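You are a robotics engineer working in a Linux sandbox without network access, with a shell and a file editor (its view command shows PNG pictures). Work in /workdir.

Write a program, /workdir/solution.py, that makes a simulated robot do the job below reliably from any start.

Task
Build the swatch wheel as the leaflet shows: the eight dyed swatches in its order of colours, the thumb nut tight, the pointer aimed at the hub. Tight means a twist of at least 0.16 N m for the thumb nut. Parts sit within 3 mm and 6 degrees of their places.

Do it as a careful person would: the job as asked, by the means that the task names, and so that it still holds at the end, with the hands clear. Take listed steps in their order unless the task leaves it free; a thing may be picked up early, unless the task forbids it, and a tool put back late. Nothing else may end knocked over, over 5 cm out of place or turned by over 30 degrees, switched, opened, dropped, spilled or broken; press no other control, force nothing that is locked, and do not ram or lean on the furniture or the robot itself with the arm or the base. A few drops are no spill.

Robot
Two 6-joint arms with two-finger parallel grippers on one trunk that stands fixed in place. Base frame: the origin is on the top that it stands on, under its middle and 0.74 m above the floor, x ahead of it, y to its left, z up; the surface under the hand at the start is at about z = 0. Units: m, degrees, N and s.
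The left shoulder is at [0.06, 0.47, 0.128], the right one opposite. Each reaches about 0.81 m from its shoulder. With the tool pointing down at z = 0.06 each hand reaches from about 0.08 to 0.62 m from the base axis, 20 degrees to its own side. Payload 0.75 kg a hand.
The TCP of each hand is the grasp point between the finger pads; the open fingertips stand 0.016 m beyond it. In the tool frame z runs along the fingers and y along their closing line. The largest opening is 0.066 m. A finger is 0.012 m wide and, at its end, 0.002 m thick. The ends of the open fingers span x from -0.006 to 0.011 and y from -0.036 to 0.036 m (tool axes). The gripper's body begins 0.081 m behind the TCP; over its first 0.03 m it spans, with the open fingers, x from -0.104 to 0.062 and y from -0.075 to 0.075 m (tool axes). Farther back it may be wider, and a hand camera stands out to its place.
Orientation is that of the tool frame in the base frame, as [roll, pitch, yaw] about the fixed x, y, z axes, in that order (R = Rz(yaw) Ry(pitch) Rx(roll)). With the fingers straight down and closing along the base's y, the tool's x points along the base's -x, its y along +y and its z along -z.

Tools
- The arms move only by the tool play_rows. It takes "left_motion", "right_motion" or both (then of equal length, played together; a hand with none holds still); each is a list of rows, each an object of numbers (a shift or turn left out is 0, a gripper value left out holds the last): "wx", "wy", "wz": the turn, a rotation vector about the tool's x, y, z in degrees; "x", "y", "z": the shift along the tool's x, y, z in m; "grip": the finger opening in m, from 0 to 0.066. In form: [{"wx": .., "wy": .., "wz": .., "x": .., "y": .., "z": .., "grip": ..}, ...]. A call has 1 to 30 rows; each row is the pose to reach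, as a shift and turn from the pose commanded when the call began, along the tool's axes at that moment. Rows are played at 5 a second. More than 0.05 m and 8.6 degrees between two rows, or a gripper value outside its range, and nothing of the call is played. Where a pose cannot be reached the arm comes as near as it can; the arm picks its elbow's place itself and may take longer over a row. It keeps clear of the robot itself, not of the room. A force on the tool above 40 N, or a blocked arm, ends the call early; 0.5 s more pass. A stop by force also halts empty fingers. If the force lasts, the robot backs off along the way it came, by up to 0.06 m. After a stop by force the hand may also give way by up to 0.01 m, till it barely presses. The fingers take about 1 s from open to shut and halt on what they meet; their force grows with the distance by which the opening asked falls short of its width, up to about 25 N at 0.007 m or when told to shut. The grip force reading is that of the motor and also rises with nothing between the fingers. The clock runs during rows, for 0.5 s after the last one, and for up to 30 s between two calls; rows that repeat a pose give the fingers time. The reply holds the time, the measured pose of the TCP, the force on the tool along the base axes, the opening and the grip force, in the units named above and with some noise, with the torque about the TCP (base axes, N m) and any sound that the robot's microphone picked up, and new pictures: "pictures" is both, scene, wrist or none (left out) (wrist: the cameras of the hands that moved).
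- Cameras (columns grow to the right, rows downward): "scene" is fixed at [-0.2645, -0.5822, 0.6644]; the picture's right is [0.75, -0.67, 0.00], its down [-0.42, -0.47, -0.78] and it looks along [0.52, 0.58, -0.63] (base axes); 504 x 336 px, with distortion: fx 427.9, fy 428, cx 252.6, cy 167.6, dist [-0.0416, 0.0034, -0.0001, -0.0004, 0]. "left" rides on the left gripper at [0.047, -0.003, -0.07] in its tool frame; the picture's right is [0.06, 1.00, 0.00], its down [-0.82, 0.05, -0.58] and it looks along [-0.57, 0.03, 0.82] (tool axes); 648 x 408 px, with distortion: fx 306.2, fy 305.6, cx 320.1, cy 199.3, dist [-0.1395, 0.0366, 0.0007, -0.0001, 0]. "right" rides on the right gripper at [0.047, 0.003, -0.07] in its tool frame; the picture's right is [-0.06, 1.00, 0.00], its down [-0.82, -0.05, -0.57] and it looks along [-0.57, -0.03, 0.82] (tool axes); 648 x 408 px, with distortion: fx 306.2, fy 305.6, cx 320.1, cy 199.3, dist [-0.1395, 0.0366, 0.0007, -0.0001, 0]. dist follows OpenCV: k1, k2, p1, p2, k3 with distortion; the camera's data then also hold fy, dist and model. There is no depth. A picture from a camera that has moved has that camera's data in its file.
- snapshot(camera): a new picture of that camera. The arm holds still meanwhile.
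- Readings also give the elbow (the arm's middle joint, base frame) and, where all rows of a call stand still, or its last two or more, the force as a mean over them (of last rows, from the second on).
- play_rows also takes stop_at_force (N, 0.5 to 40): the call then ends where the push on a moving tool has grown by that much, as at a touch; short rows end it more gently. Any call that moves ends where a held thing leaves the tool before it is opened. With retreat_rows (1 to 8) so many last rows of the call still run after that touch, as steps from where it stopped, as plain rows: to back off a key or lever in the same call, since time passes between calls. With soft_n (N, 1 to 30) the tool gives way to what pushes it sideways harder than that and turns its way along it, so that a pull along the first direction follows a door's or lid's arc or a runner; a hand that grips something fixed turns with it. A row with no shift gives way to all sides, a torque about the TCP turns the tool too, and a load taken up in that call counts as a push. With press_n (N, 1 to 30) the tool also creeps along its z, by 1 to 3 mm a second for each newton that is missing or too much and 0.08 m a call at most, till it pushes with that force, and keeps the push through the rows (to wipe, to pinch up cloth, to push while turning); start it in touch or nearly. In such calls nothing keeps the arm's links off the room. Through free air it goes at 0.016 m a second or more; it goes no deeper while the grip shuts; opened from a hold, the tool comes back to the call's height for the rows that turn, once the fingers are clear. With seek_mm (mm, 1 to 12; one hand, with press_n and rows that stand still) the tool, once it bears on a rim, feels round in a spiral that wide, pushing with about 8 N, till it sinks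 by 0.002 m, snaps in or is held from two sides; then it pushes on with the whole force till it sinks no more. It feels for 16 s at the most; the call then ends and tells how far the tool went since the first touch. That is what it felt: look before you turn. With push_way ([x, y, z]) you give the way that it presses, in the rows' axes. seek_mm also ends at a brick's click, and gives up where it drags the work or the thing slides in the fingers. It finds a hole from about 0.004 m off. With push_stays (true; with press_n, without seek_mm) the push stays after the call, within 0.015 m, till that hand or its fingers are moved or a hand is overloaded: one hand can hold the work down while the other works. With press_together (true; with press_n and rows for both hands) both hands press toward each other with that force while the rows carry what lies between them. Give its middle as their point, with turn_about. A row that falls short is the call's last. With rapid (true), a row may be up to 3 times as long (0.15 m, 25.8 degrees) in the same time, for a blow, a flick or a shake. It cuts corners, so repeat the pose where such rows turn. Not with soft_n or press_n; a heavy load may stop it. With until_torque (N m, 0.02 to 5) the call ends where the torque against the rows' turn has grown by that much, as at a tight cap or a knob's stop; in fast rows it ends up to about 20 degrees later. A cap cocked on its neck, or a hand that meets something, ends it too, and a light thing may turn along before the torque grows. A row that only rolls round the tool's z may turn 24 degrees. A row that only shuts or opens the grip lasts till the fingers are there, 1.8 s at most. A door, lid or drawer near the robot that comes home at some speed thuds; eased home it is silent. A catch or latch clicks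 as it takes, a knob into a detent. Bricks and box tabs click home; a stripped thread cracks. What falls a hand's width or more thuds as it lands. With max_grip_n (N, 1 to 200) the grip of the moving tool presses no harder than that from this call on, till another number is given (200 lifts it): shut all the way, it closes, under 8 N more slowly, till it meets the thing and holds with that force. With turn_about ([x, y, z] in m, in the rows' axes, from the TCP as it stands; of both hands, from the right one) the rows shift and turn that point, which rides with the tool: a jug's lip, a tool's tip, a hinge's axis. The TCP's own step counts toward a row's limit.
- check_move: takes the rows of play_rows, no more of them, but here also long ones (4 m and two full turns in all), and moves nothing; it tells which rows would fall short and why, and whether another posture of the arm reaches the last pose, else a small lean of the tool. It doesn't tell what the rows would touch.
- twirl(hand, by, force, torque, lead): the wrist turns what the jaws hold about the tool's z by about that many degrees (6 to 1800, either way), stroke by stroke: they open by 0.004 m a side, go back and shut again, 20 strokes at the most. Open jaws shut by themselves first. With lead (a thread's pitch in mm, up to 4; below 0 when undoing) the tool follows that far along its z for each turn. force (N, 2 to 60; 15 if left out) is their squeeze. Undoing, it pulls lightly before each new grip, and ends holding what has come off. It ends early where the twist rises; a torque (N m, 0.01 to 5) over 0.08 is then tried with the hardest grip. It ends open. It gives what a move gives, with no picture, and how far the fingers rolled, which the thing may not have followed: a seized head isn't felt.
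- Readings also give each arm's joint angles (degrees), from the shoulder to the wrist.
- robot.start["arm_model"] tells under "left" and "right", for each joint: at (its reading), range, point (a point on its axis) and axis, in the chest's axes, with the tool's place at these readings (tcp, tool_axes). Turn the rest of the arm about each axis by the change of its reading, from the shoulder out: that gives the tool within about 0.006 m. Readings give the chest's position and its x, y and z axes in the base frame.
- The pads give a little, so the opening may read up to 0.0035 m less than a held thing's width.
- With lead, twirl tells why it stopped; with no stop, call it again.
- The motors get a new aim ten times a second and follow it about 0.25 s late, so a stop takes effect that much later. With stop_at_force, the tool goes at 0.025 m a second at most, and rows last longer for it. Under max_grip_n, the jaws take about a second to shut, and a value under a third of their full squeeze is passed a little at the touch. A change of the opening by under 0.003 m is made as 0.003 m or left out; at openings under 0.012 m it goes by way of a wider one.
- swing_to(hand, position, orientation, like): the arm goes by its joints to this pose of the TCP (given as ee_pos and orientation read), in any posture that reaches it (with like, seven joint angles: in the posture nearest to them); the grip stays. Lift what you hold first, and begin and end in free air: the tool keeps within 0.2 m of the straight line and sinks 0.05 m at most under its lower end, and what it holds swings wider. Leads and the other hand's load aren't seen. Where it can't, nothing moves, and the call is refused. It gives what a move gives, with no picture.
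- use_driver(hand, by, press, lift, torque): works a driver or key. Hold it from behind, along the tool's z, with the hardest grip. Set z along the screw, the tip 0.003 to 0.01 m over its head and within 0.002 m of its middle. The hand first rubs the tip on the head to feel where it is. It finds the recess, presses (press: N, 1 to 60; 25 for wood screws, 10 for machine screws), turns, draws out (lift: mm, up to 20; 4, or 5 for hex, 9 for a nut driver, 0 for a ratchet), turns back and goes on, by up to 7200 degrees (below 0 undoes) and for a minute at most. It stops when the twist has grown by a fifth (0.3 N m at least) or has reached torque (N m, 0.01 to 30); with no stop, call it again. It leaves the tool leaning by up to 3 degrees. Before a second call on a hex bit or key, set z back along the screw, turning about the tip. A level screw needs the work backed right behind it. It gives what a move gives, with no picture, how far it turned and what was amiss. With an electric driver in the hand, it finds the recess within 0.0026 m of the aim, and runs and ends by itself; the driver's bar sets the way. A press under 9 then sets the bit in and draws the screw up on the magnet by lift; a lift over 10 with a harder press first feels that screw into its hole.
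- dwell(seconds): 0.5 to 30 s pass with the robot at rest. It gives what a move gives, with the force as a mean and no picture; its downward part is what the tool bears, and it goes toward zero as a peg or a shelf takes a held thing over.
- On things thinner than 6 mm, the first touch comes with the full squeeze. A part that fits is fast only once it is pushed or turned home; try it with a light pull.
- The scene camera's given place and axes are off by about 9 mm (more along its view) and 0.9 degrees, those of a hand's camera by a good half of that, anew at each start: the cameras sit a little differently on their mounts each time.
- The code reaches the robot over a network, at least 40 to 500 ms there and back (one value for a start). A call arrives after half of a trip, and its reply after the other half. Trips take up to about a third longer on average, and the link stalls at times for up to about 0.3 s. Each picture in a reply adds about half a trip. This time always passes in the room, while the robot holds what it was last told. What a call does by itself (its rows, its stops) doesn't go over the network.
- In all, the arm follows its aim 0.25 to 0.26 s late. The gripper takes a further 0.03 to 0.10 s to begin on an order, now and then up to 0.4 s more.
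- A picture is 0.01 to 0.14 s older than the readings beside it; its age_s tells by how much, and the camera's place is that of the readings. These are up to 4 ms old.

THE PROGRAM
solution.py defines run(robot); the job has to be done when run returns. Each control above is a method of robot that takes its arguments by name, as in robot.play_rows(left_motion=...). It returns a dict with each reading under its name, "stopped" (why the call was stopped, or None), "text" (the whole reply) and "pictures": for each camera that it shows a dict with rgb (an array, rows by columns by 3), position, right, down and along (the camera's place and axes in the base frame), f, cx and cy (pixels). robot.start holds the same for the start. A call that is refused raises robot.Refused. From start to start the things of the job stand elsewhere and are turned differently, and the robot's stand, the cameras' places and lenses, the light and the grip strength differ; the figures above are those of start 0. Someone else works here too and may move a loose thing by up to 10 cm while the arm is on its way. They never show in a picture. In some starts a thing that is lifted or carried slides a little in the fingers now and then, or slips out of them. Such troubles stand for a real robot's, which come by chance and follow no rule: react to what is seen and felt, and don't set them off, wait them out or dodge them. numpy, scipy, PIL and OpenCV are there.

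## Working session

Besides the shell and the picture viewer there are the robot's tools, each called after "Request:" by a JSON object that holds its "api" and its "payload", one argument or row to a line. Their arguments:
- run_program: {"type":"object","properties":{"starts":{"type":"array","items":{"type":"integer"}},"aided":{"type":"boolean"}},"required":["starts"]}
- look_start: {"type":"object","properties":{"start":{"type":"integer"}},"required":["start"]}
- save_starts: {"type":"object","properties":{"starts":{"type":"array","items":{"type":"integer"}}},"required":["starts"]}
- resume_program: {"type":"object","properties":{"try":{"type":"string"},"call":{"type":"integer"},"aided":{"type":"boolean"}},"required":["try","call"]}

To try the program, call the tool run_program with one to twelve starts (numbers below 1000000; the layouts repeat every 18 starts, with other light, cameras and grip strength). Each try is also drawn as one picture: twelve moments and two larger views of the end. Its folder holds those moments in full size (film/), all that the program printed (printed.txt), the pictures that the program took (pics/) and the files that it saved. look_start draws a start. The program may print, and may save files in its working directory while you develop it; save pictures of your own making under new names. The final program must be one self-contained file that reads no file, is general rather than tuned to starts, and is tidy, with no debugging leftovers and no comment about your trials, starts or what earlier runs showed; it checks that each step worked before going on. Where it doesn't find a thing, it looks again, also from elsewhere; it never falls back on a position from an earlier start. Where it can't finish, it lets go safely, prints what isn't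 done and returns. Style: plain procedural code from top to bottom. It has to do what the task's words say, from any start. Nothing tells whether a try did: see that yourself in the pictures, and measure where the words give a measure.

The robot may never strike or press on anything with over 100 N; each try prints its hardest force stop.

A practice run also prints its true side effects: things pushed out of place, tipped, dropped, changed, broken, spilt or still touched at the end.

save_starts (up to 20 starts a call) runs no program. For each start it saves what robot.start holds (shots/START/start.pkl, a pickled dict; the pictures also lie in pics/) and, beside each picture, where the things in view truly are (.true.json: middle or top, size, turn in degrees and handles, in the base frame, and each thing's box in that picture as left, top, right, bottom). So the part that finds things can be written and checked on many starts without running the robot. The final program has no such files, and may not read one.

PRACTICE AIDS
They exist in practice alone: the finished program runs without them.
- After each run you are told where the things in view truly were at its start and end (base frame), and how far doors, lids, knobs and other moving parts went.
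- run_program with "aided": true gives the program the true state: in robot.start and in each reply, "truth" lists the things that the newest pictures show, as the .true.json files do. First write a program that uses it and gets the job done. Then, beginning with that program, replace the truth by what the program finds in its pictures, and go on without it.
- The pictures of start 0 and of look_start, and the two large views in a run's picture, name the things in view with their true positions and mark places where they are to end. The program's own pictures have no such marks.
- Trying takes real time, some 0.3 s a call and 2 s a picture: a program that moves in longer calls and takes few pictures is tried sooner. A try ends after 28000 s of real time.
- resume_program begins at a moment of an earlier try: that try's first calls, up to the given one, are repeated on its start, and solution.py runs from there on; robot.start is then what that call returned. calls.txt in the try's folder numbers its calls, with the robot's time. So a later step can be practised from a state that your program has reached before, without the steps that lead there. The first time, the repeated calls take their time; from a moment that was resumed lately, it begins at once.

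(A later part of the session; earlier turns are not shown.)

View /workdir/tmp/a.png

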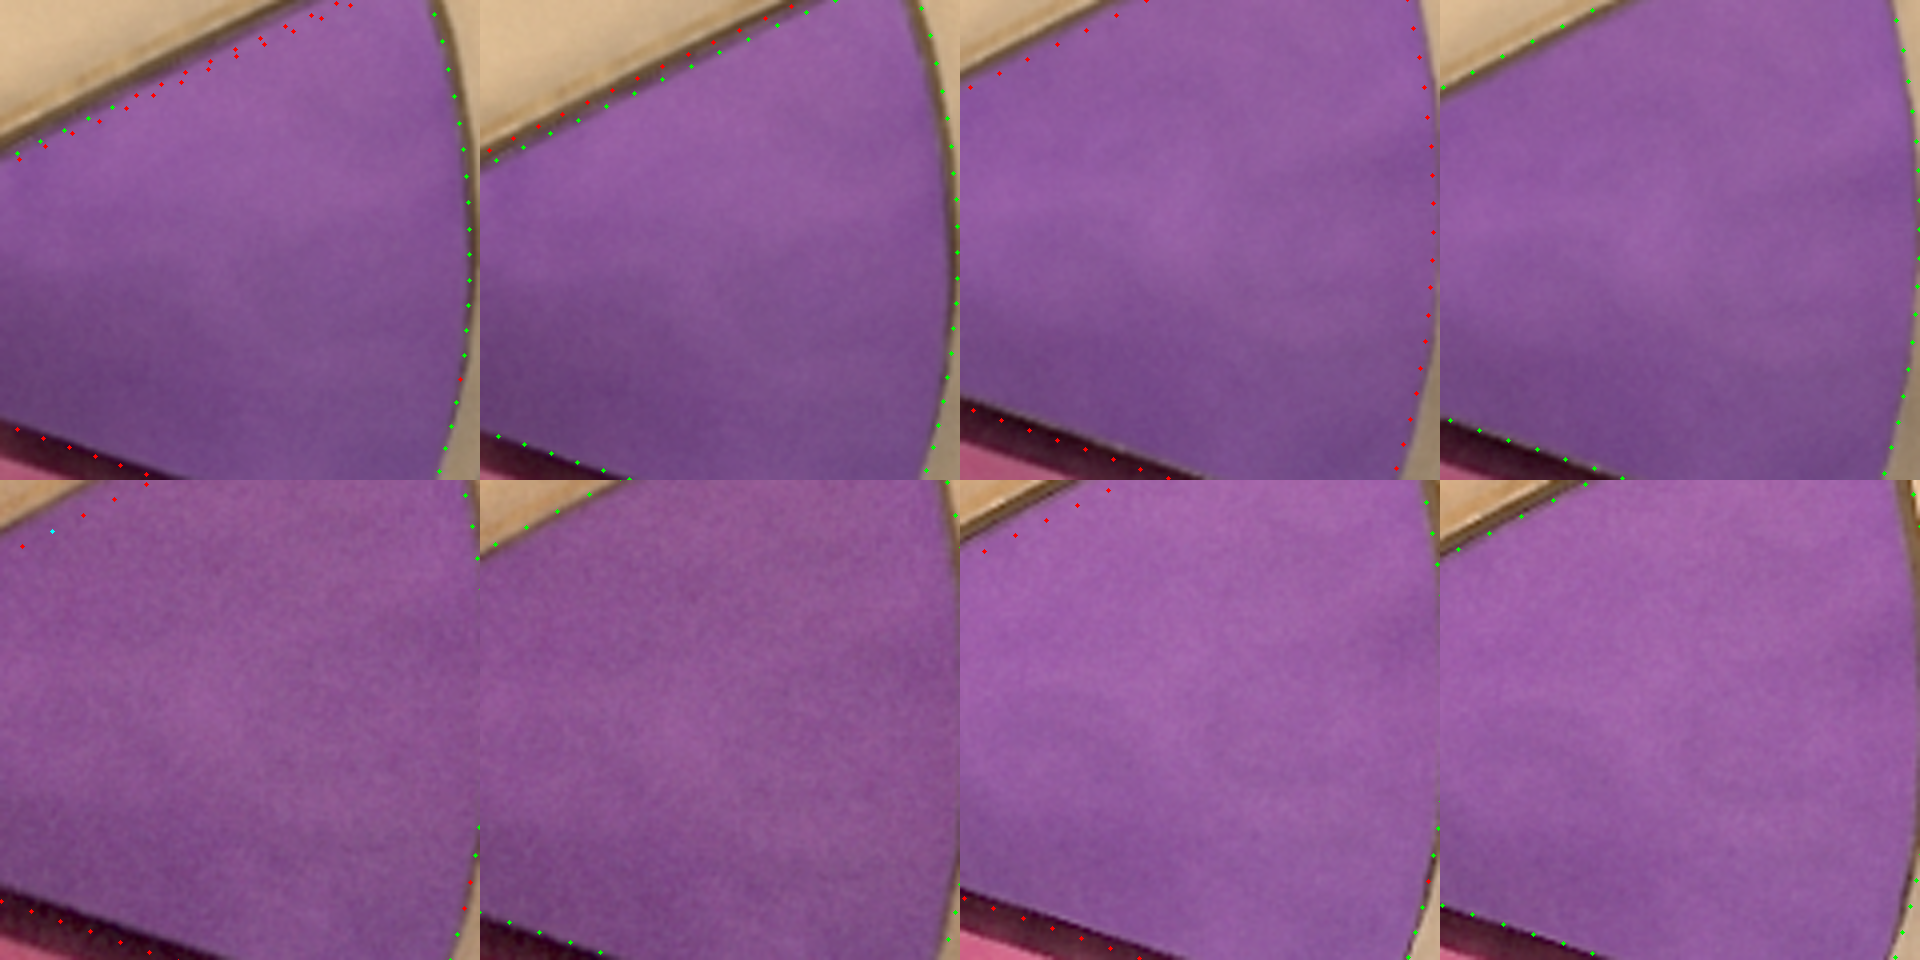

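```bash
cd /workdir; wc -l src/*.py solution.py; cat build.sh
```

```text
    74 src/a_geo.py
   128 src/b_shapes.py
   146 src/c_edge.py
   216 src/d_arm.py
   149 src/e_room.py
    91 src/f_cal.py
   198 src/g_find.py
    83 src/h_survey.py
   181 src/i_plan.py
   234 src/j_track.py
   275 src/k_hand.py
   166 src/l_job.py
  1906 solution.py
  3847 total
#!/bin/bash
cd /workdir
if [ -z "$1" ]; then cat src/*.py | grep -v '#dev$' > solution.py; else cat src/*.py dev.py "$1" > solution.py; fi
python3 -m py_compile solution.py
```

```bash
cd /workdir; cat src/l_job.py
```

```text
# ---------------------------------------------------------------- the job

def handy_yaw(job, name):
    """The wheel's yaw at which the pockets of this swatch and the next two face the right arm."""
    return bearing(job['right'], job['at']['stand'][:3, 3]) + np.pi - (POCKET[name] + 1) * np.pi / 4


def foresee(job, name):
    """The job as it will stand when this part's turn comes, with the wheel turned handy for a swatch."""
    later = dict(job, at=dict(job['at']), placed=list(job['placed']))
    for earlier in PARTS[1:PARTS.index(name)]:
        if earlier not in later['placed']:
            later['at'][earlier] = seat(later, earlier)
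            later['placed'].append(earlier)
    if name in POCKET:
        move_base(later, flat(*later['at']['wheel'][:3, 3], handy_yaw(job, name)))
    return later


def offer_pocket(job, name):
    """Turns the wheel if a swatch is hard to put in as it stands."""
    now, then = (last_move(each, name, job['at'][name], seat(each, name)) for each in (job, foresee(job, name)))
    if then and (not now or now[0] > then[0] + 1):
        turn_wheel(job, handy_yaw(job, name))


def set_aside(job, name):
    """Takes a part to a free spot from which it can go on; tells whether it lies there."""
    later = foresee(job, name)
    move = staging_move(job, name, later, seat(later, name))
    note('set aside', name, move and mm(move[3][:3, 3]))  #dev
    if move is None:
        return push(job, name)
    return pick(job, move[1], name, move[2]) and set_down(job, move[1], move[3])


def under_wheel(job, name):
    """Whether the wheel would come down on a loose part, or keep the hands from it."""
    T, later = job['at'][name], foresee(job, name)
    corners = carry(inv(job['at']['stand']) @ T, SHAPE[kind_of(name)]['rough'])
    spare = norm(corners[:, :2]).min() - SHAPE['wheel']['radius']
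    return spare < 0.008 or spare < 0.06 and not picks(later, name, T, grips(name, 50))


def can_grip(job, name, without=()):
    rest = dict(job, at={other: T for other, T in job['at'].items() if other not in without})
    return bool(picks(rest, name, job['at'][name], all_grips(name)))


def in_the_way(job, name):
    """The loose parts that have to go before this one can be mounted, those that can be gripped first."""
    others = [other for other in loose_parts(job) if other != name]
    others.sort(key=lambda other: norm((job['at'][other] - job['at'][name])[:2, 3]))
    blocking = [other for other in others if name == 'wheel' and under_wheel(job, other)]
    if not can_grip(job, name) and can_grip(job, name, others):
        blocking += [other for other in others if can_grip(job, name, [other])] or others[:3]
    return sorted(blocking, key=lambda other: not can_grip(job, other))


def advance(job, name):
    """Takes a part into its place, by way of free spots where one grip won't do; tells whether it sits there."""
    for step in range(6):
        others = in_the_way(job, name)
        if others:
            if not set_aside(job, others[0]):
                return False
            continue
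        if name in POCKET:
            offer_pocket(job, name)
        move = last_move(job, name, job['at'][name], seat(job, name))
        if move:
            return pick(job, move[1], name, move[2]) and insert(job, move[1])
        if not set_aside(job, name):
            return False
    return False


def near_seat(job, name):
    return name in job['at'] and norm((job['at'][name] - seat(job, name))[:2, 3]) < 0.007


def lies_home(job, name):
    """Whether a part that was not seen to go home is there after all."""
    home = near_seat(job, name) and not review(job, [name], seat(job, name)[:3, 3], 0.18)
    if home:
        job['at'][name] = flat(*seat(job, name)[:3, 3], yaw_of(job['at'][name]))
    return home


def mount(job, name):
    """Brings a part into its place; after a try that fails it empties the hands and looks round anew."""
    job['tried'] = []
    for attempt in range(8):
        for other in list(job['last seen']):
            search(job, other)
        if name not in job['at'] and not search(job, name):
            raise Trouble(f'the {name} is nowhere to be seen')
        if name == 'nut':
            if not near_seat(job, name):
                advance(job, name)
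            done = near_seat(job, name) and not any(job[hand]['holds'] for hand in HANDS) and screw_down(job)
        else:
            done = lies_home(job, name) or advance(job, name)
        if done:
            job['placed'].append(name)
            if name == 'wheel':
                T = job['at'][name]
                move_base(job, flat(*T[:3, 3], job['wheel yaw'] + wrap(yaw_of(T) - job['wheel yaw'], np.pi / 4)))
            say_truth(name)  #dev
            checkpoint(job, name)  #dev
            return
        note('FAILED TRY', name)  #dev
        empty_hands(job)
        if not job['last seen']:
            take_stock(job)
            for view in looks_at(job, job['at'][name][:3, 3], 0.25, (0,)) if name in job['at'] else ():
                miss_parts(job, view)
    raise Trouble(f'the {name} would not go into its place')


def empty_hands(job):
    for hand in HANDS:
        if still_holds(job, job[hand]):
            put_away(job, job[hand])


def check_and_mend(job, names):
    """Looks at the build, and mounts anew those of the parts that are not in their places."""
    for name in review(job, names, job['at']['wheel'][:3, 3] + 0.02 * UP, 0.24):
        note('MEND', name)  #dev
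        job['placed'].remove(name)
        forget(job, name)
        mount(job, name)


def build(job):
    """Follows the leaflet."""
    job.setdefault('wheel yaw', handy_yaw(job, 'green'))
    for name in PARTS[1:]:
        if name in job['placed']:  #dev
            continue  #dev
        if name == 'wheel':
            take_stock(job)
        if name == 'cover':
            check_and_mend(job, list(POCKET))
            turn_wheel(job, yaw_of(job['at']['stand']))
        mount(job, name)
    check_and_mend(job, ['pointer'])


def run(robot):
    job = begin(robot)
    try:
        survey(job)
        checkpoint(job, 'survey')  #dev
        build(job)
        print('The swatch wheel is built.')
    except (Trouble, robot.Refused) as trouble:
        print(f'Stopped: {trouble}. Not done:', ', '.join(name for name in PARTS[1:] if name not in job['placed']))
        note('STOPPED', trouble)  #dev
    try:
        empty_hands(job)
        for hand in HANDS:
            park(job, job[hand])
    except (Trouble, robot.Refused) as trouble:
        print(f'The hands are not clear: {trouble}.')
```

```bash
cd /workdir; cat src/k_hand.py
```

```text
# ---------------------------------------------------------------- picking and putting

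TIGHT, PITCH, STROKE = 0.16, 0.00125, 156 * DEG


def lower(job, arm, goal, speed=0.004):
    """Takes the tool down to a goal; tells whether it got there or was held up."""
    played = slide(job, arm, goal, speed)
    note('    lower', mm(offset(tool(arm), goal)), np.array(job['reply'][arm['hand'] + '_force']))  #dev
    return played and tool(arm)[2, 3] < goal[2, 3] + 0.005


def ease_down(job, arm, goal):
    """Lowers the held part; where it is held up, leads it round in small circles till it finds its way."""
    lower(job, arm, goal)
    for radius in (0.002, 0.003, 0.004):
        if 0.0025 < tool(arm)[2, 3] - goal[2, 3] < 0.01 and still_holds(job, arm):
            circling = [pose(radius * heading(angle)) @ goal for angle in np.arange(0, 400, 30) * DEG]
            follow(job, arm, [joints_for(arm, T) for T in circling + [goal]])
            note('    circle', radius * 1e3, mm(offset(tool(arm), goal)))  #dev
    return still_holds(job, arm) and tool(arm)[2, 3] < goal[2, 3] + 0.0035


def rise(job, arm, height):
    slide(job, arm, pose(height * UP) @ tool(arm), 0.012)


def close_in(job, arm, goal):
    """Brings the open fingers down round a part; tells whether they got there."""
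    above = pose(0.016 * UP) @ goal
    if lower(job, arm, above, 0.01):
        trim(job, arm, above, PAD, 0.0012, 0.003, 1.5 * DEG)
        if lower(job, arm, pose(0.0005 * UP) @ goal):
            trim(job, arm, goal, PAD, 0.0009, 0.0008, 1.5 * DEG)
            return True
    note('  HELD UP closing in', mm(offset(tool(arm), goal)))  #dev
    slide(job, arm, pose(HOVER * UP) @ goal, 0.012)
    return False


def grips_well(arm, name):
    return abs(arm['gap'] + 0.001 - GRIP[kind_of(name)][0]) < 0.003


def still_holds(job, arm):
    """Whether the part is between the fingers yet; if not, they open, lest they have shut on something else."""
    if arm['holds'] and arm['gap'] < 0.7 * GRIP[kind_of(arm['holds'][0])][0]:
        name, arm['holds'] = arm['holds'][0], None
        note('  LOST', name, arm['gap'] * 1e3)  #dev
        forget(job, name)
        set_grip(job, arm, opening_for(name, 0.006))
    return bool(arm['holds'])


def lift_for(job, name):
    """How far a part has to rise to be free; one on the axle has to clear its end."""
    T = job['at'][name]
    on_axle = norm((T - job['at']['stand'])[:2, 3]) < 0.008
    return max(HOVER, on_axle * (BOARD + AXLE_TOP + 0.012 - T[2, 3]))


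def pick(job, arm, name, G):
    """Takes a part up; tells whether it is in the hand."""
    note('pick', name, arm['hand'], joints_for(arm, job['at'][name] @ G) / DEG)  #dev
    make_way(job, arm)
    height = lift_for(job, name)
    if not travel(job, arm, joints_for(arm, pose(height * UP) @ job['at'][name] @ G), opening_for(name)):
        return False
    if not see_loose(job, look(job, arm), name):
        return False
    job['tried'].append(job['at'][name] @ G)
    if slack(joints_for(arm, job['at'][name] @ G)) < -2 * DEG or not close_in(job, arm, job['at'][name] @ G):
        return False
    set_grip(job, arm, 0)
    if not grips_well(arm, name):
        note('  WRONG GAP', arm['gap'] * 1e3)  #dev
        set_grip(job, arm, opening_for(name))
        rise(job, arm, height)
        return False
    arm['holds'] = (name, nudge(inv(G), offset(inv(tool(arm)) @ job['at'][name], inv(G)) * (1, 0, 1, 0, 1, 0)))
    rise(job, arm, height)
    return still_holds(job, arm) and see_held(job, arm, look(job, arm))


def push(job, name):
    """Pushes a part that no grip reaches a little way over the ground; tells whether it is found again."""
    cost, arm, first, last = min(pushes(job, name), key=lambda way: way[0], default=(np.inf, None, None, None))
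    note('PUSH', name, cost)  #dev
    if arm is None:
        return False
    make_way(job, arm)
    travel(job, arm, joints_for(arm, pose(HOVER * UP) @ first), NARROW)
    if close_in(job, arm, first):
        slide(job, arm, last, 0.004)
        slide(job, arm, tool(arm) @ pose((0, 0, -HOVER)), 0.012)
    forget(job, name)
    return search(job, name)


def let_go(job, arm, height):
    name = arm['holds'][0]
    set_grip(job, arm, opening_for(name, 0.006 if name in POCKET else 0.012))
    arm['holds'] = None
    slide(job, arm, tool(arm) @ pose((0, 0, -height)), 0.012)


def bring_over(job, arm, goal, height):
    """Carries the held part to a height over a goal; gives the goal's spin that suits the arm best, or None."""
    name, held = arm['holds']
    cost, P = best_goal(job, arm, name, inv(held), [(goal, height, 0)], obstacles(job, name) - 0.003 * UP)
    note('put', name, cost, joints_for(arm, P @ inv(held)) / DEG)  #dev
    arrived = cost < np.inf and travel(job, arm, joints_for(arm, pose(height * UP) @ P @ inv(held)))
    return inv(goal) @ P if still_holds(job, arm) and arrived else None


def set_down(job, arm, goal):
    """Sets the held part down at a free spot; tells whether it is seen there."""
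    name = arm['holds'][0]
    spin = bring_over(job, arm, goal, HOVER)
    if spin is None:
        return False
    see_held(job, arm, look(job, arm))
    held = arm['holds'][1]
    goal = goal @ spin @ inv(held)
    if lower(job, arm, pose(0.006 * UP) @ goal, 0.008):
        trim(job, arm, pose(0.005 * UP) @ goal, held[:3, 3], 0.003, 0.0015)
    lower(job, arm, pose(-0.001 * UP) @ goal, 0.003)
    if not still_holds(job, arm):
        return False
    let_go(job, arm, HOVER)
    see_loose(job, look(job, arm), name)
    say_truth(name)  #dev
    return name in job['at']


def put_away(job, arm):
    """Empties a hand at the nearest free spot that it reaches in this grip."""
    name, held = arm['holds']
    note('PUT AWAY', name)  #dev
    points, spots = obstacles(job, name), free_spots(job, name)
    for face in faces_of(kind_of(name)):
        for spot in spots:
            goals = [(P, HOVER, 0) for P in layings(name, spot, face)]
            cost, P = best_goal(job, arm, name, inv(held), goals, points)
            if cost < np.inf and tips_clear(job, P @ inv(held), arm['gap']):
                set_down(job, arm, P)
                if not still_holds(job, arm):
                    return
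    raise Trouble(f'there is no room to put the {name} down')


def line_up(job, arm):
    """Brings the held part to just over where it begins to fit; gives the tool's pose at its seat, or None."""
    name = arm['holds'][0]
    spin = bring_over(job, arm, seat(job, name), hover_over(name))
    if spin is None:
        return None
    view = look(job, arm)
    if not (see_held(job, arm, view) and see_base(job, view) and (name != 'pointer' or see_socket(job, view))):
        return None
    held = arm['holds'][1]
    goal = seat(job, name) @ spin @ inv(held)
    if slack(joints_for(arm, goal)) < -3 * DEG:
        return None
    if name in POCKET:
        trim(job, arm, pose(0.024 * UP) @ goal, held[:3, 3], 0.0012, 0.004)
    lower(job, arm, pose((entry_of(name) + 0.005) * UP) @ goal)
    if job['at'][name][2, 3] > seat(job, name)[2, 3] + entry_of(name):
        trim(job, arm, pose((entry_of(name) + 0.004) * UP) @ goal, held[:3, 3], height=0.0015)
    return goal


def insert(job, arm):
    """Puts the held part in its place, or starts the nut on its thread; tells whether it is seen there."""
    name = arm['holds'][0]
    entry = entry_of(name)
    stages = [height for height in (entry - 0.007, entry - 0.022) if height > 0.005] + [-0.0012 if name in POCKET else 0]
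    for attempt in range(3):
        goal = line_up(job, arm)
        if goal is None or not still_holds(job, arm):
            return False
        if name == 'nut':
            done = lower(job, arm, pose((entry - 0.003) * UP) @ goal)
            if done:
                roll_to(job, arm, min(arm['q'][5] + 140 * DEG, STROKE), 8 * DEG)
        else:
            done = all(ease_down(job, arm, pose(height * UP) @ goal) for height in stages)
        if done and still_holds(job, arm):
            let_go(job, arm, max(entry + 0.005, HOVER))
            view = look(job, arm)
            see_base(job, view)
            return seated(job, view, name)
        slide(job, arm, pose(hover_over(name) * UP) @ goal, 0.008)
        if not still_holds(job, arm):
            return False
    return False


def reach_for(job, name, roll, opening):
    """Brings the open fingers of the nearer arm straight down round a part on the axle; gives that arm, or None."""
    arm = nearer_arm(job, job['at'][name][:3, 3])
    G = grip_pose(name, bearing(arm, job['at'][name][:3, 3]) + np.pi - roll, 0)
    make_way(job, arm)
    travel(job, arm, joints_for(arm, flat(*job['at'][name][:3, 3] + 0.05 * UP) @ G), opening)
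    if see_base(job, look(job, arm)) and close_in(job, arm, flat(*job['at']['stand'][:2, 3], job['at'][name][2, 3]) @ G):
        return arm
    return None


def stroke(job, arm, idle):
    """Turns the gripped nut as far as the wrist goes; tells whether it has become tight.

    Fingers that slip round the nut would push the stand away, so it goes by small steps once the twist rises.
    """
    twists, gap = np.zeros(1), arm['gap']
    while arm['q'][5] < STROKE and arm['gap'] > gap - 0.0015 and (twists > 0.1).sum() < 9:
        if twists[-1] < 0.1:
            roll_to(job, arm, STROKE, 8 * DEG, until_torque=0.08)
        twists = np.r_[twists, roll_to(job, arm, arm['q'][5] + 4 * DEG, 4 * DEG) - idle]
        note('    twist', arm['q'][5] / DEG, twists[-1], idle, arm['gap'] * 1e3)  #dev
        # The readings are noisy: the fewer of them, the farther they have to lie over the mark.
        if any((twists > TIGHT + margin).sum() >= count for margin, count in ((0.15, 1), (0.08, 2), (0.03, 5))):
            return True
    return False


def screw_down(job):
    """Screws the started nut down, stroke by stroke; tells whether it is tight in its place."""
    opening, idle, tight = opening_for('nut', 0.01), [], False
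    arm = reach_for(job, 'nut', 0, opening)
    if arm is None:
        return False
    for count in range(12):
        idle.append(roll_to(job, arm, -STROKE, 22 * DEG))
        if not see_base(job, look(job, arm)):
            break
        job['at']['nut'] = flat(*job['at']['stand'][:2, 3], max(job['at']['nut'][2, 3], seat(job, 'nut')[2, 3]))
        trim(job, arm, job['at']['nut'] @ grip_pose('nut', yaw_of(tool(arm)), 0), PAD, 0.0007, 0.0012)
        set_grip(job, arm, 0)
        gripped = grips_well(arm, 'nut')
        tight = gripped and stroke(job, arm, np.median(idle))
        job['at']['nut'][2, 3] -= PITCH * (arm['q'][5] + STROKE) / (2 * np.pi)
        set_grip(job, arm, opening)
        if tight or not gripped:
            break
    rise(job, arm, HOVER)
    view = look(job, arm)
    see_base(job, view)
    return tight and (seated(job, view, 'nut') or not review(job, ['nut'], seat(job, 'nut')[:3, 3], 0.18))


def turn_wheel(job, yaw):
    """Turns the wheel by its hub."""
    opening = opening_for('wheel', 0.012)
    for attempt in range(5):
        by = wrap(yaw - job['wheel yaw'])
        if abs(by) < 2.5 * DEG:
            return
        note('turn wheel', by / DEG)  #dev
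        arm = reach_for(job, 'wheel', by / 2, opening)
        if arm is None:
            take_stock(job)
            continue
        set_grip(job, arm, GRIP['wheel'][0] - 0.003)
        before = tool(arm)
        follow(job, arm, [arm['q'] - np.eye(6)[5] * wrap(yaw - job['wheel yaw'])])
        move_base(job, job['at']['wheel'] @ flat(0, 0, 0, yaw_of(tool(arm)) - yaw_of(before)))
        set_grip(job, arm, opening)
        rise(job, arm, 0.06)
        view = look(job, arm)
        see_base(job, view)
        match_colours(job, view)
    raise Trouble('the wheel does not turn')
```

```bash
cd /workdir; cat src/j_track.py
```

```text
# ---------------------------------------------------------------- keeping track of the parts

# A part between the pads can only slide along them and swivel about their closing line.
IN_HAND = np.array([0.002, 0.0004, 0.002, 0.5 * DEG, 2 * DEG, 0.7 * DEG])
SLIPS = [(x, z, swivel) for swivel in (0, 12, -12, 25, -25) for x, z in ((0, 0), (0, 0.004), (0.003, 0), (-0.003, 0), (0, 0.008))]
ON_AXLE = np.array([0.003, 0.003, 0.0004, 0.4 * DEG, 0.4 * DEG, 8 * DEG])
WIDE = (14, 10, 7, 5, 3, 2)


def good(found, count=20):
    return found['share'] > 0.5 and found['count'] > count


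def seat(job, name):
    """Where a part belongs."""
    if name in POCKET:
        pocket = flat(0, 0, 0, POCKET[name] * np.pi / 4) @ flat(POCKET_RADIUS, 0, SEAT['swatch'] - SEAT['wheel'])
        return job['at']['wheel'] @ pocket
    T = job['at']['stand'] @ flat(SOCKET_RADIUS * (name == 'pointer'), 0, SEAT[name])
    return flat(*T[:3, 3], job['wheel yaw'] if name == 'wheel' else yaw_of(T))


def base_of(job):
    return 'wheel' if 'wheel' in job['placed'] else 'stand'


def riders(job):
    """The stand, or the wheel once that is on it, and the parts that turn with it."""
    base = base_of(job)
    return [base] + [name for name in job['placed'] if PARTS.index(base) < PARTS.index(name) and name != 'pointer']


def loose_parts(job):
    return [name for name in PARTS[1:] if name in job['at'] and name not in job['placed']]


def move_base(job, T):
    """Notes a new pose of the stand, or of the wheel on it, and takes along what is built so far."""
    step = T @ np.linalg.inv(job['at'][base_of(job)])
    job['at'].update({name: step @ job['at'][name] for name in riders(job)})
    if base_of(job) == 'wheel':
        job['at']['stand'], job['wheel yaw'] = flat(*T[:2, 3], BOARD, yaw_of(job['at']['stand'])), yaw_of(T)
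        job['at']['collar'] = seat(job, 'collar')


def built(job):
    """The base and its riders as one shape."""
    edges, solids = [], []
    for number, name in enumerate(riders(job)):
        shape, T = SHAPE[kind_of(name)], inv(job['at'][base_of(job)]) @ job['at'][name]
        rows = shape['edges'].copy()
        rows[:, :12] = (rows[:, :12].reshape(-1, 3) @ T[:3, :3].T).reshape(-1, 12)
        rows[:, :3] += T[:3, 3]
        rows[:, 12:14] += 1000 * number * (rows[:, 12:14] >= 0)
        edges.append(rows)
        solids += [planes @ inv(T) for planes in shape['solids']]
    return {'edges': np.vstack(edges), 'solids': solids}


def fit_turned(view, shape, guess, others, spins):
    """Fits a level shape that may have turned about the axle by about one of these angles (degrees)."""
    best = None
    for spin in spins:
        found = fit([view], shape, guess @ flat(0, 0, 0, spin * DEG), ON_AXLE, others, WIDE)
        if best is None or merit(found) > merit(best) + 0.04:
            best = found
        if best['share'] > 0.72 and best['count'] > 20:
            break
    return best


def see_base(job, view, T=None):
    """Measures where the stand, or the wheel on it, is; tells whether the view agrees with where it was thought to be."""
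    T = job['at'][base_of(job)] if T is None else T
    guess = flat(*T[:2, 3], BOARD + SEAT.get(base_of(job), 0), yaw_of(T))
    found = fit_turned(view, built(job), guess, others_than(job, *riders(job)), (0, 8, -8, 15, -15, 22))
    note('  base', found['share'], found['count'], mm(offset(found['pose'], T)))  #dev
    if good(found, 50):
        move_base(job, found['pose'])
    return good(found) or found['count'] <= 50


def see_socket(job, view):
    """Measures how the stand is turned under the wheel; tells whether its socket is seen."""
    spins = sorted(range(-24, 25, 4), key=abs)
    found = fit_turned(view, SHAPE['stand'], job['at']['stand'], others_than(job, 'stand'), spins)
    note('  socket', found['share'], found['count'], mm(offset(found['pose'], job['at']['stand'])))  #dev
    if good(found):
        job['at']['stand'] = found['pose']
    return good(found)


def find_base(job, view):
    """Seeks the stand, or the wheel on it, by its edges round where it was; tells whether it is found."""
    study(job, view)
    T, shape = job['at'][base_of(job)], built(job)
    for span, step, spins in ((0.13, 0.003, range(0, 360, 45)), (0.004, 0.002, range(0, 360, 2))):
        places = T[:3, 3] + cuboid(*[np.arange(-span, span + 1e-6, step)] * 2, (0,))
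        guesses = [best_place(view, shape, places, flat(0, 0, 0, yaw_of(T) + spin * DEG)) for spin in spins]
        T = max(guesses, key=lambda guess: guess[0])[1]
    return see_base(job, view, T)


def match_colours(job, view):
    """Notes which of its eight like turns the wheel has, by the colours of the swatches in it."""
    study(job, view)
    T, face = job['at']['wheel'], cuboid((-0.005, 0.005, 0.015), (-0.012, 0, 0.012), (0.017,))
    scores = np.zeros(8)
    for name in set(POCKET) & set(job['placed']):
        mask = coloured(view, name).astype(np.uint8)
        for k in range(8):
            pixels = pixels_of(view, carry(T @ flat(0, 0, 0, k * np.pi / 4) @ inv(T) @ job['at'][name], face))
            scores[k] += (sample(mask, pixels[:, None])[:, 0] * inside(view, pixels)).mean()
    note('  colours', scores)  #dev
    if scores.max() > 2 * scores[0] + 0.6:
        move_base(job, T @ flat(0, 0, 0, scores.argmax() * np.pi / 4))


def forget(job, name):
    note('  FORGET', name)  #dev
    job['last seen'][name] = job['at'].pop(name)[:3, 3]


def see_loose(job, view, name):
    """Measures where a loose part is; tells whether it is about where it was thought to be."""
    before = job['at'][name]
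    found = locate(job, [view], name, before)
    note('  loose', name, found['share'], found['count'], mm(offset(found['pose'], before)))  #dev
    if not good(found) or found['share'] < 0.7 and norm(offset(found['pose'], before)[:3]) > 0.004:
        forget(job, name)
        return False
    job['at'][name] = found['pose']
    return True


def see_held(job, arm, view):
    """Measures how the part lies in the fingers; tells whether it is seen there."""
    name, held = arm['holds']
    back = inv(view['tool'])
    near = dict(view, camera=back @ view['camera'], blinds=[(shape, back @ T, grow) for shape, T, grow in view['blinds']])
    best = fit([near], SHAPE[kind_of(name)], held, IN_HAND * (0.4, 1, 0.4, 1, 0.5, 1), (), (6, 4, 3, 2))
    score = merit(best) + 0.05
    for x, z, swivel in SLIPS if best['share'] < 0.68 else ():
        guess = pose(PAD + (x, 0, z), turn((0, swivel * DEG, 0))) @ pose(-PAD) @ held
        found = fit([near], SHAPE[kind_of(name)], guess, IN_HAND, (), (8, 6, 4, 3, 2))
        slip = offset(found['pose'], held)
        rating = merit(found) - 10 * norm(slip[:3]) - 0.3 * norm(slip[3:])
        if rating > score:
            best, score = found, rating
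    note('  held', name, score, best['share'], best['count'], mm(offset(best['pose'], held)), 'gap', arm['gap'] * 1e3)  #dev
    if not good(best):
        note('  NOT SEEN IN HAND', name)  #dev
        return False
    arm['holds'], job['at'][name] = (name, best['pose']), view['tool'] @ best['pose']
    return True


def seated(job, view, name):
    """Whether a part is seen in its place; if it is seen elsewhere, that is noted."""
    goal = seat(job, name)
    if name == 'wheel':
        goal = goal @ flat(0, 0, 0, -wrap(yaw_of(goal) - yaw_of(job['at'][name]), np.pi / 4))
    free = max((refit(job, [view], name, guess) for guess in (job['at'][name], goal)), key=merit)
    if not good(free):
        note('  NOT SEEN seated', name, free['share'], free['count'])  #dev
        return False
    guess = flat(*free['pose'][:2, 3], goal[2, 3], yaw_of(free['pose']))
    resting = refit(job, [view], name, guess, ON_AXLE / 2, (6, 4, 3, 2))
    T = job['at'][name] = (resting if resting['share'] > free['share'] - 0.15 else free)['pose']
    error = offset(T, goal)
    note('  seated?', name, free['share'], resting['share'], free['count'], mm(offset(free['pose'], goal)), mm(error))  #dev
    turned = name not in ROUND and name != 'wheel' and abs(error[5]) > 4 * DEG
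    return not turned and norm(error[:2]) < 0.0025 and abs(error[2]) < 0.002 and tilt_of(T) < 4 * DEG


def nearer_arm(job, point):
    return min((job[hand] for hand in HANDS), key=lambda arm: norm(arm['shoulder'] - point))


def looks_at(job, point, distance, rolls=(0, 110, -110)):
    """Yields views of a point from several sides."""
    for roll in rolls:
        view = look_at(job, nearer_arm(job, point), point, roll * DEG, distance)
        if view is not None:
            yield view


def search(job, name):
    """Looks for a part round where it was last seen, then all over the field; tells whether it is found."""
    last = job['last seen'].pop(name, job['board'][:3, 3]) * (1, 1, 0) + 0.02 * UP
    field = sorted((np.r_[spot, 0.02] for hand in HANDS for spot, _, _ in FIELD_LOOKS[hand]), key=lambda spot: norm(spot - last))
    views = []
    for spot, rolls in [(last, (0, 110, -110))] + [(spot, (roll,)) for roll in (60, -90) for spot in field]:
        on_build = bool(norm((spot - job['at']['stand'][:3, 3])[:2]) < 0.2)
        for view in looks_at(job, spot, 0.27, rolls):
            views = [view] + views[:2]
            for heights in [None] + [(BOARD + height,) for height in (0.016, 0.045, 0.062, 0.08, 0.093)] * on_build:
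                if find(job, views, name, heights):
                    note('found', name, heights, mm(job['at'][name][:3, 3]), tilt_of(job['at'][name]) / DEG)  #dev
                    say_truth(name)  #dev
                    return True
    return False


def miss_parts(job, view):
    """Forgets the loose parts that a view should show and doesn't."""
    for name in loose_parts(job):
        found = refit(job, [view], name, job['at'][name])
        if found['count'] > 25 and found['share'] < 0.35:
            note('  missing', name, found['share'], found['count'])  #dev
            forget(job, name)


def take_stock(job):
    """Looks at the build and the parts round it from above."""
    for view in looks_at(job, job['at'][base_of(job)][:3, 3], 0.3):
        if see_base(job, view) or find_base(job, view):
            if base_of(job) == 'wheel':
                match_colours(job, view)
            miss_parts(job, view)
            return
    raise Trouble(f'the {base_of(job)} is not in sight')


def review(job, names, point, distance):
    """Gives those of the parts that none of the looks at a point shows in their places."""
    for view in looks_at(job, point, distance):
        see_base(job, view)
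        names = [name for name in names if not seated(dict(job, at=dict(job['at'])), view, name)]
        if not names:
            break
    return names
```

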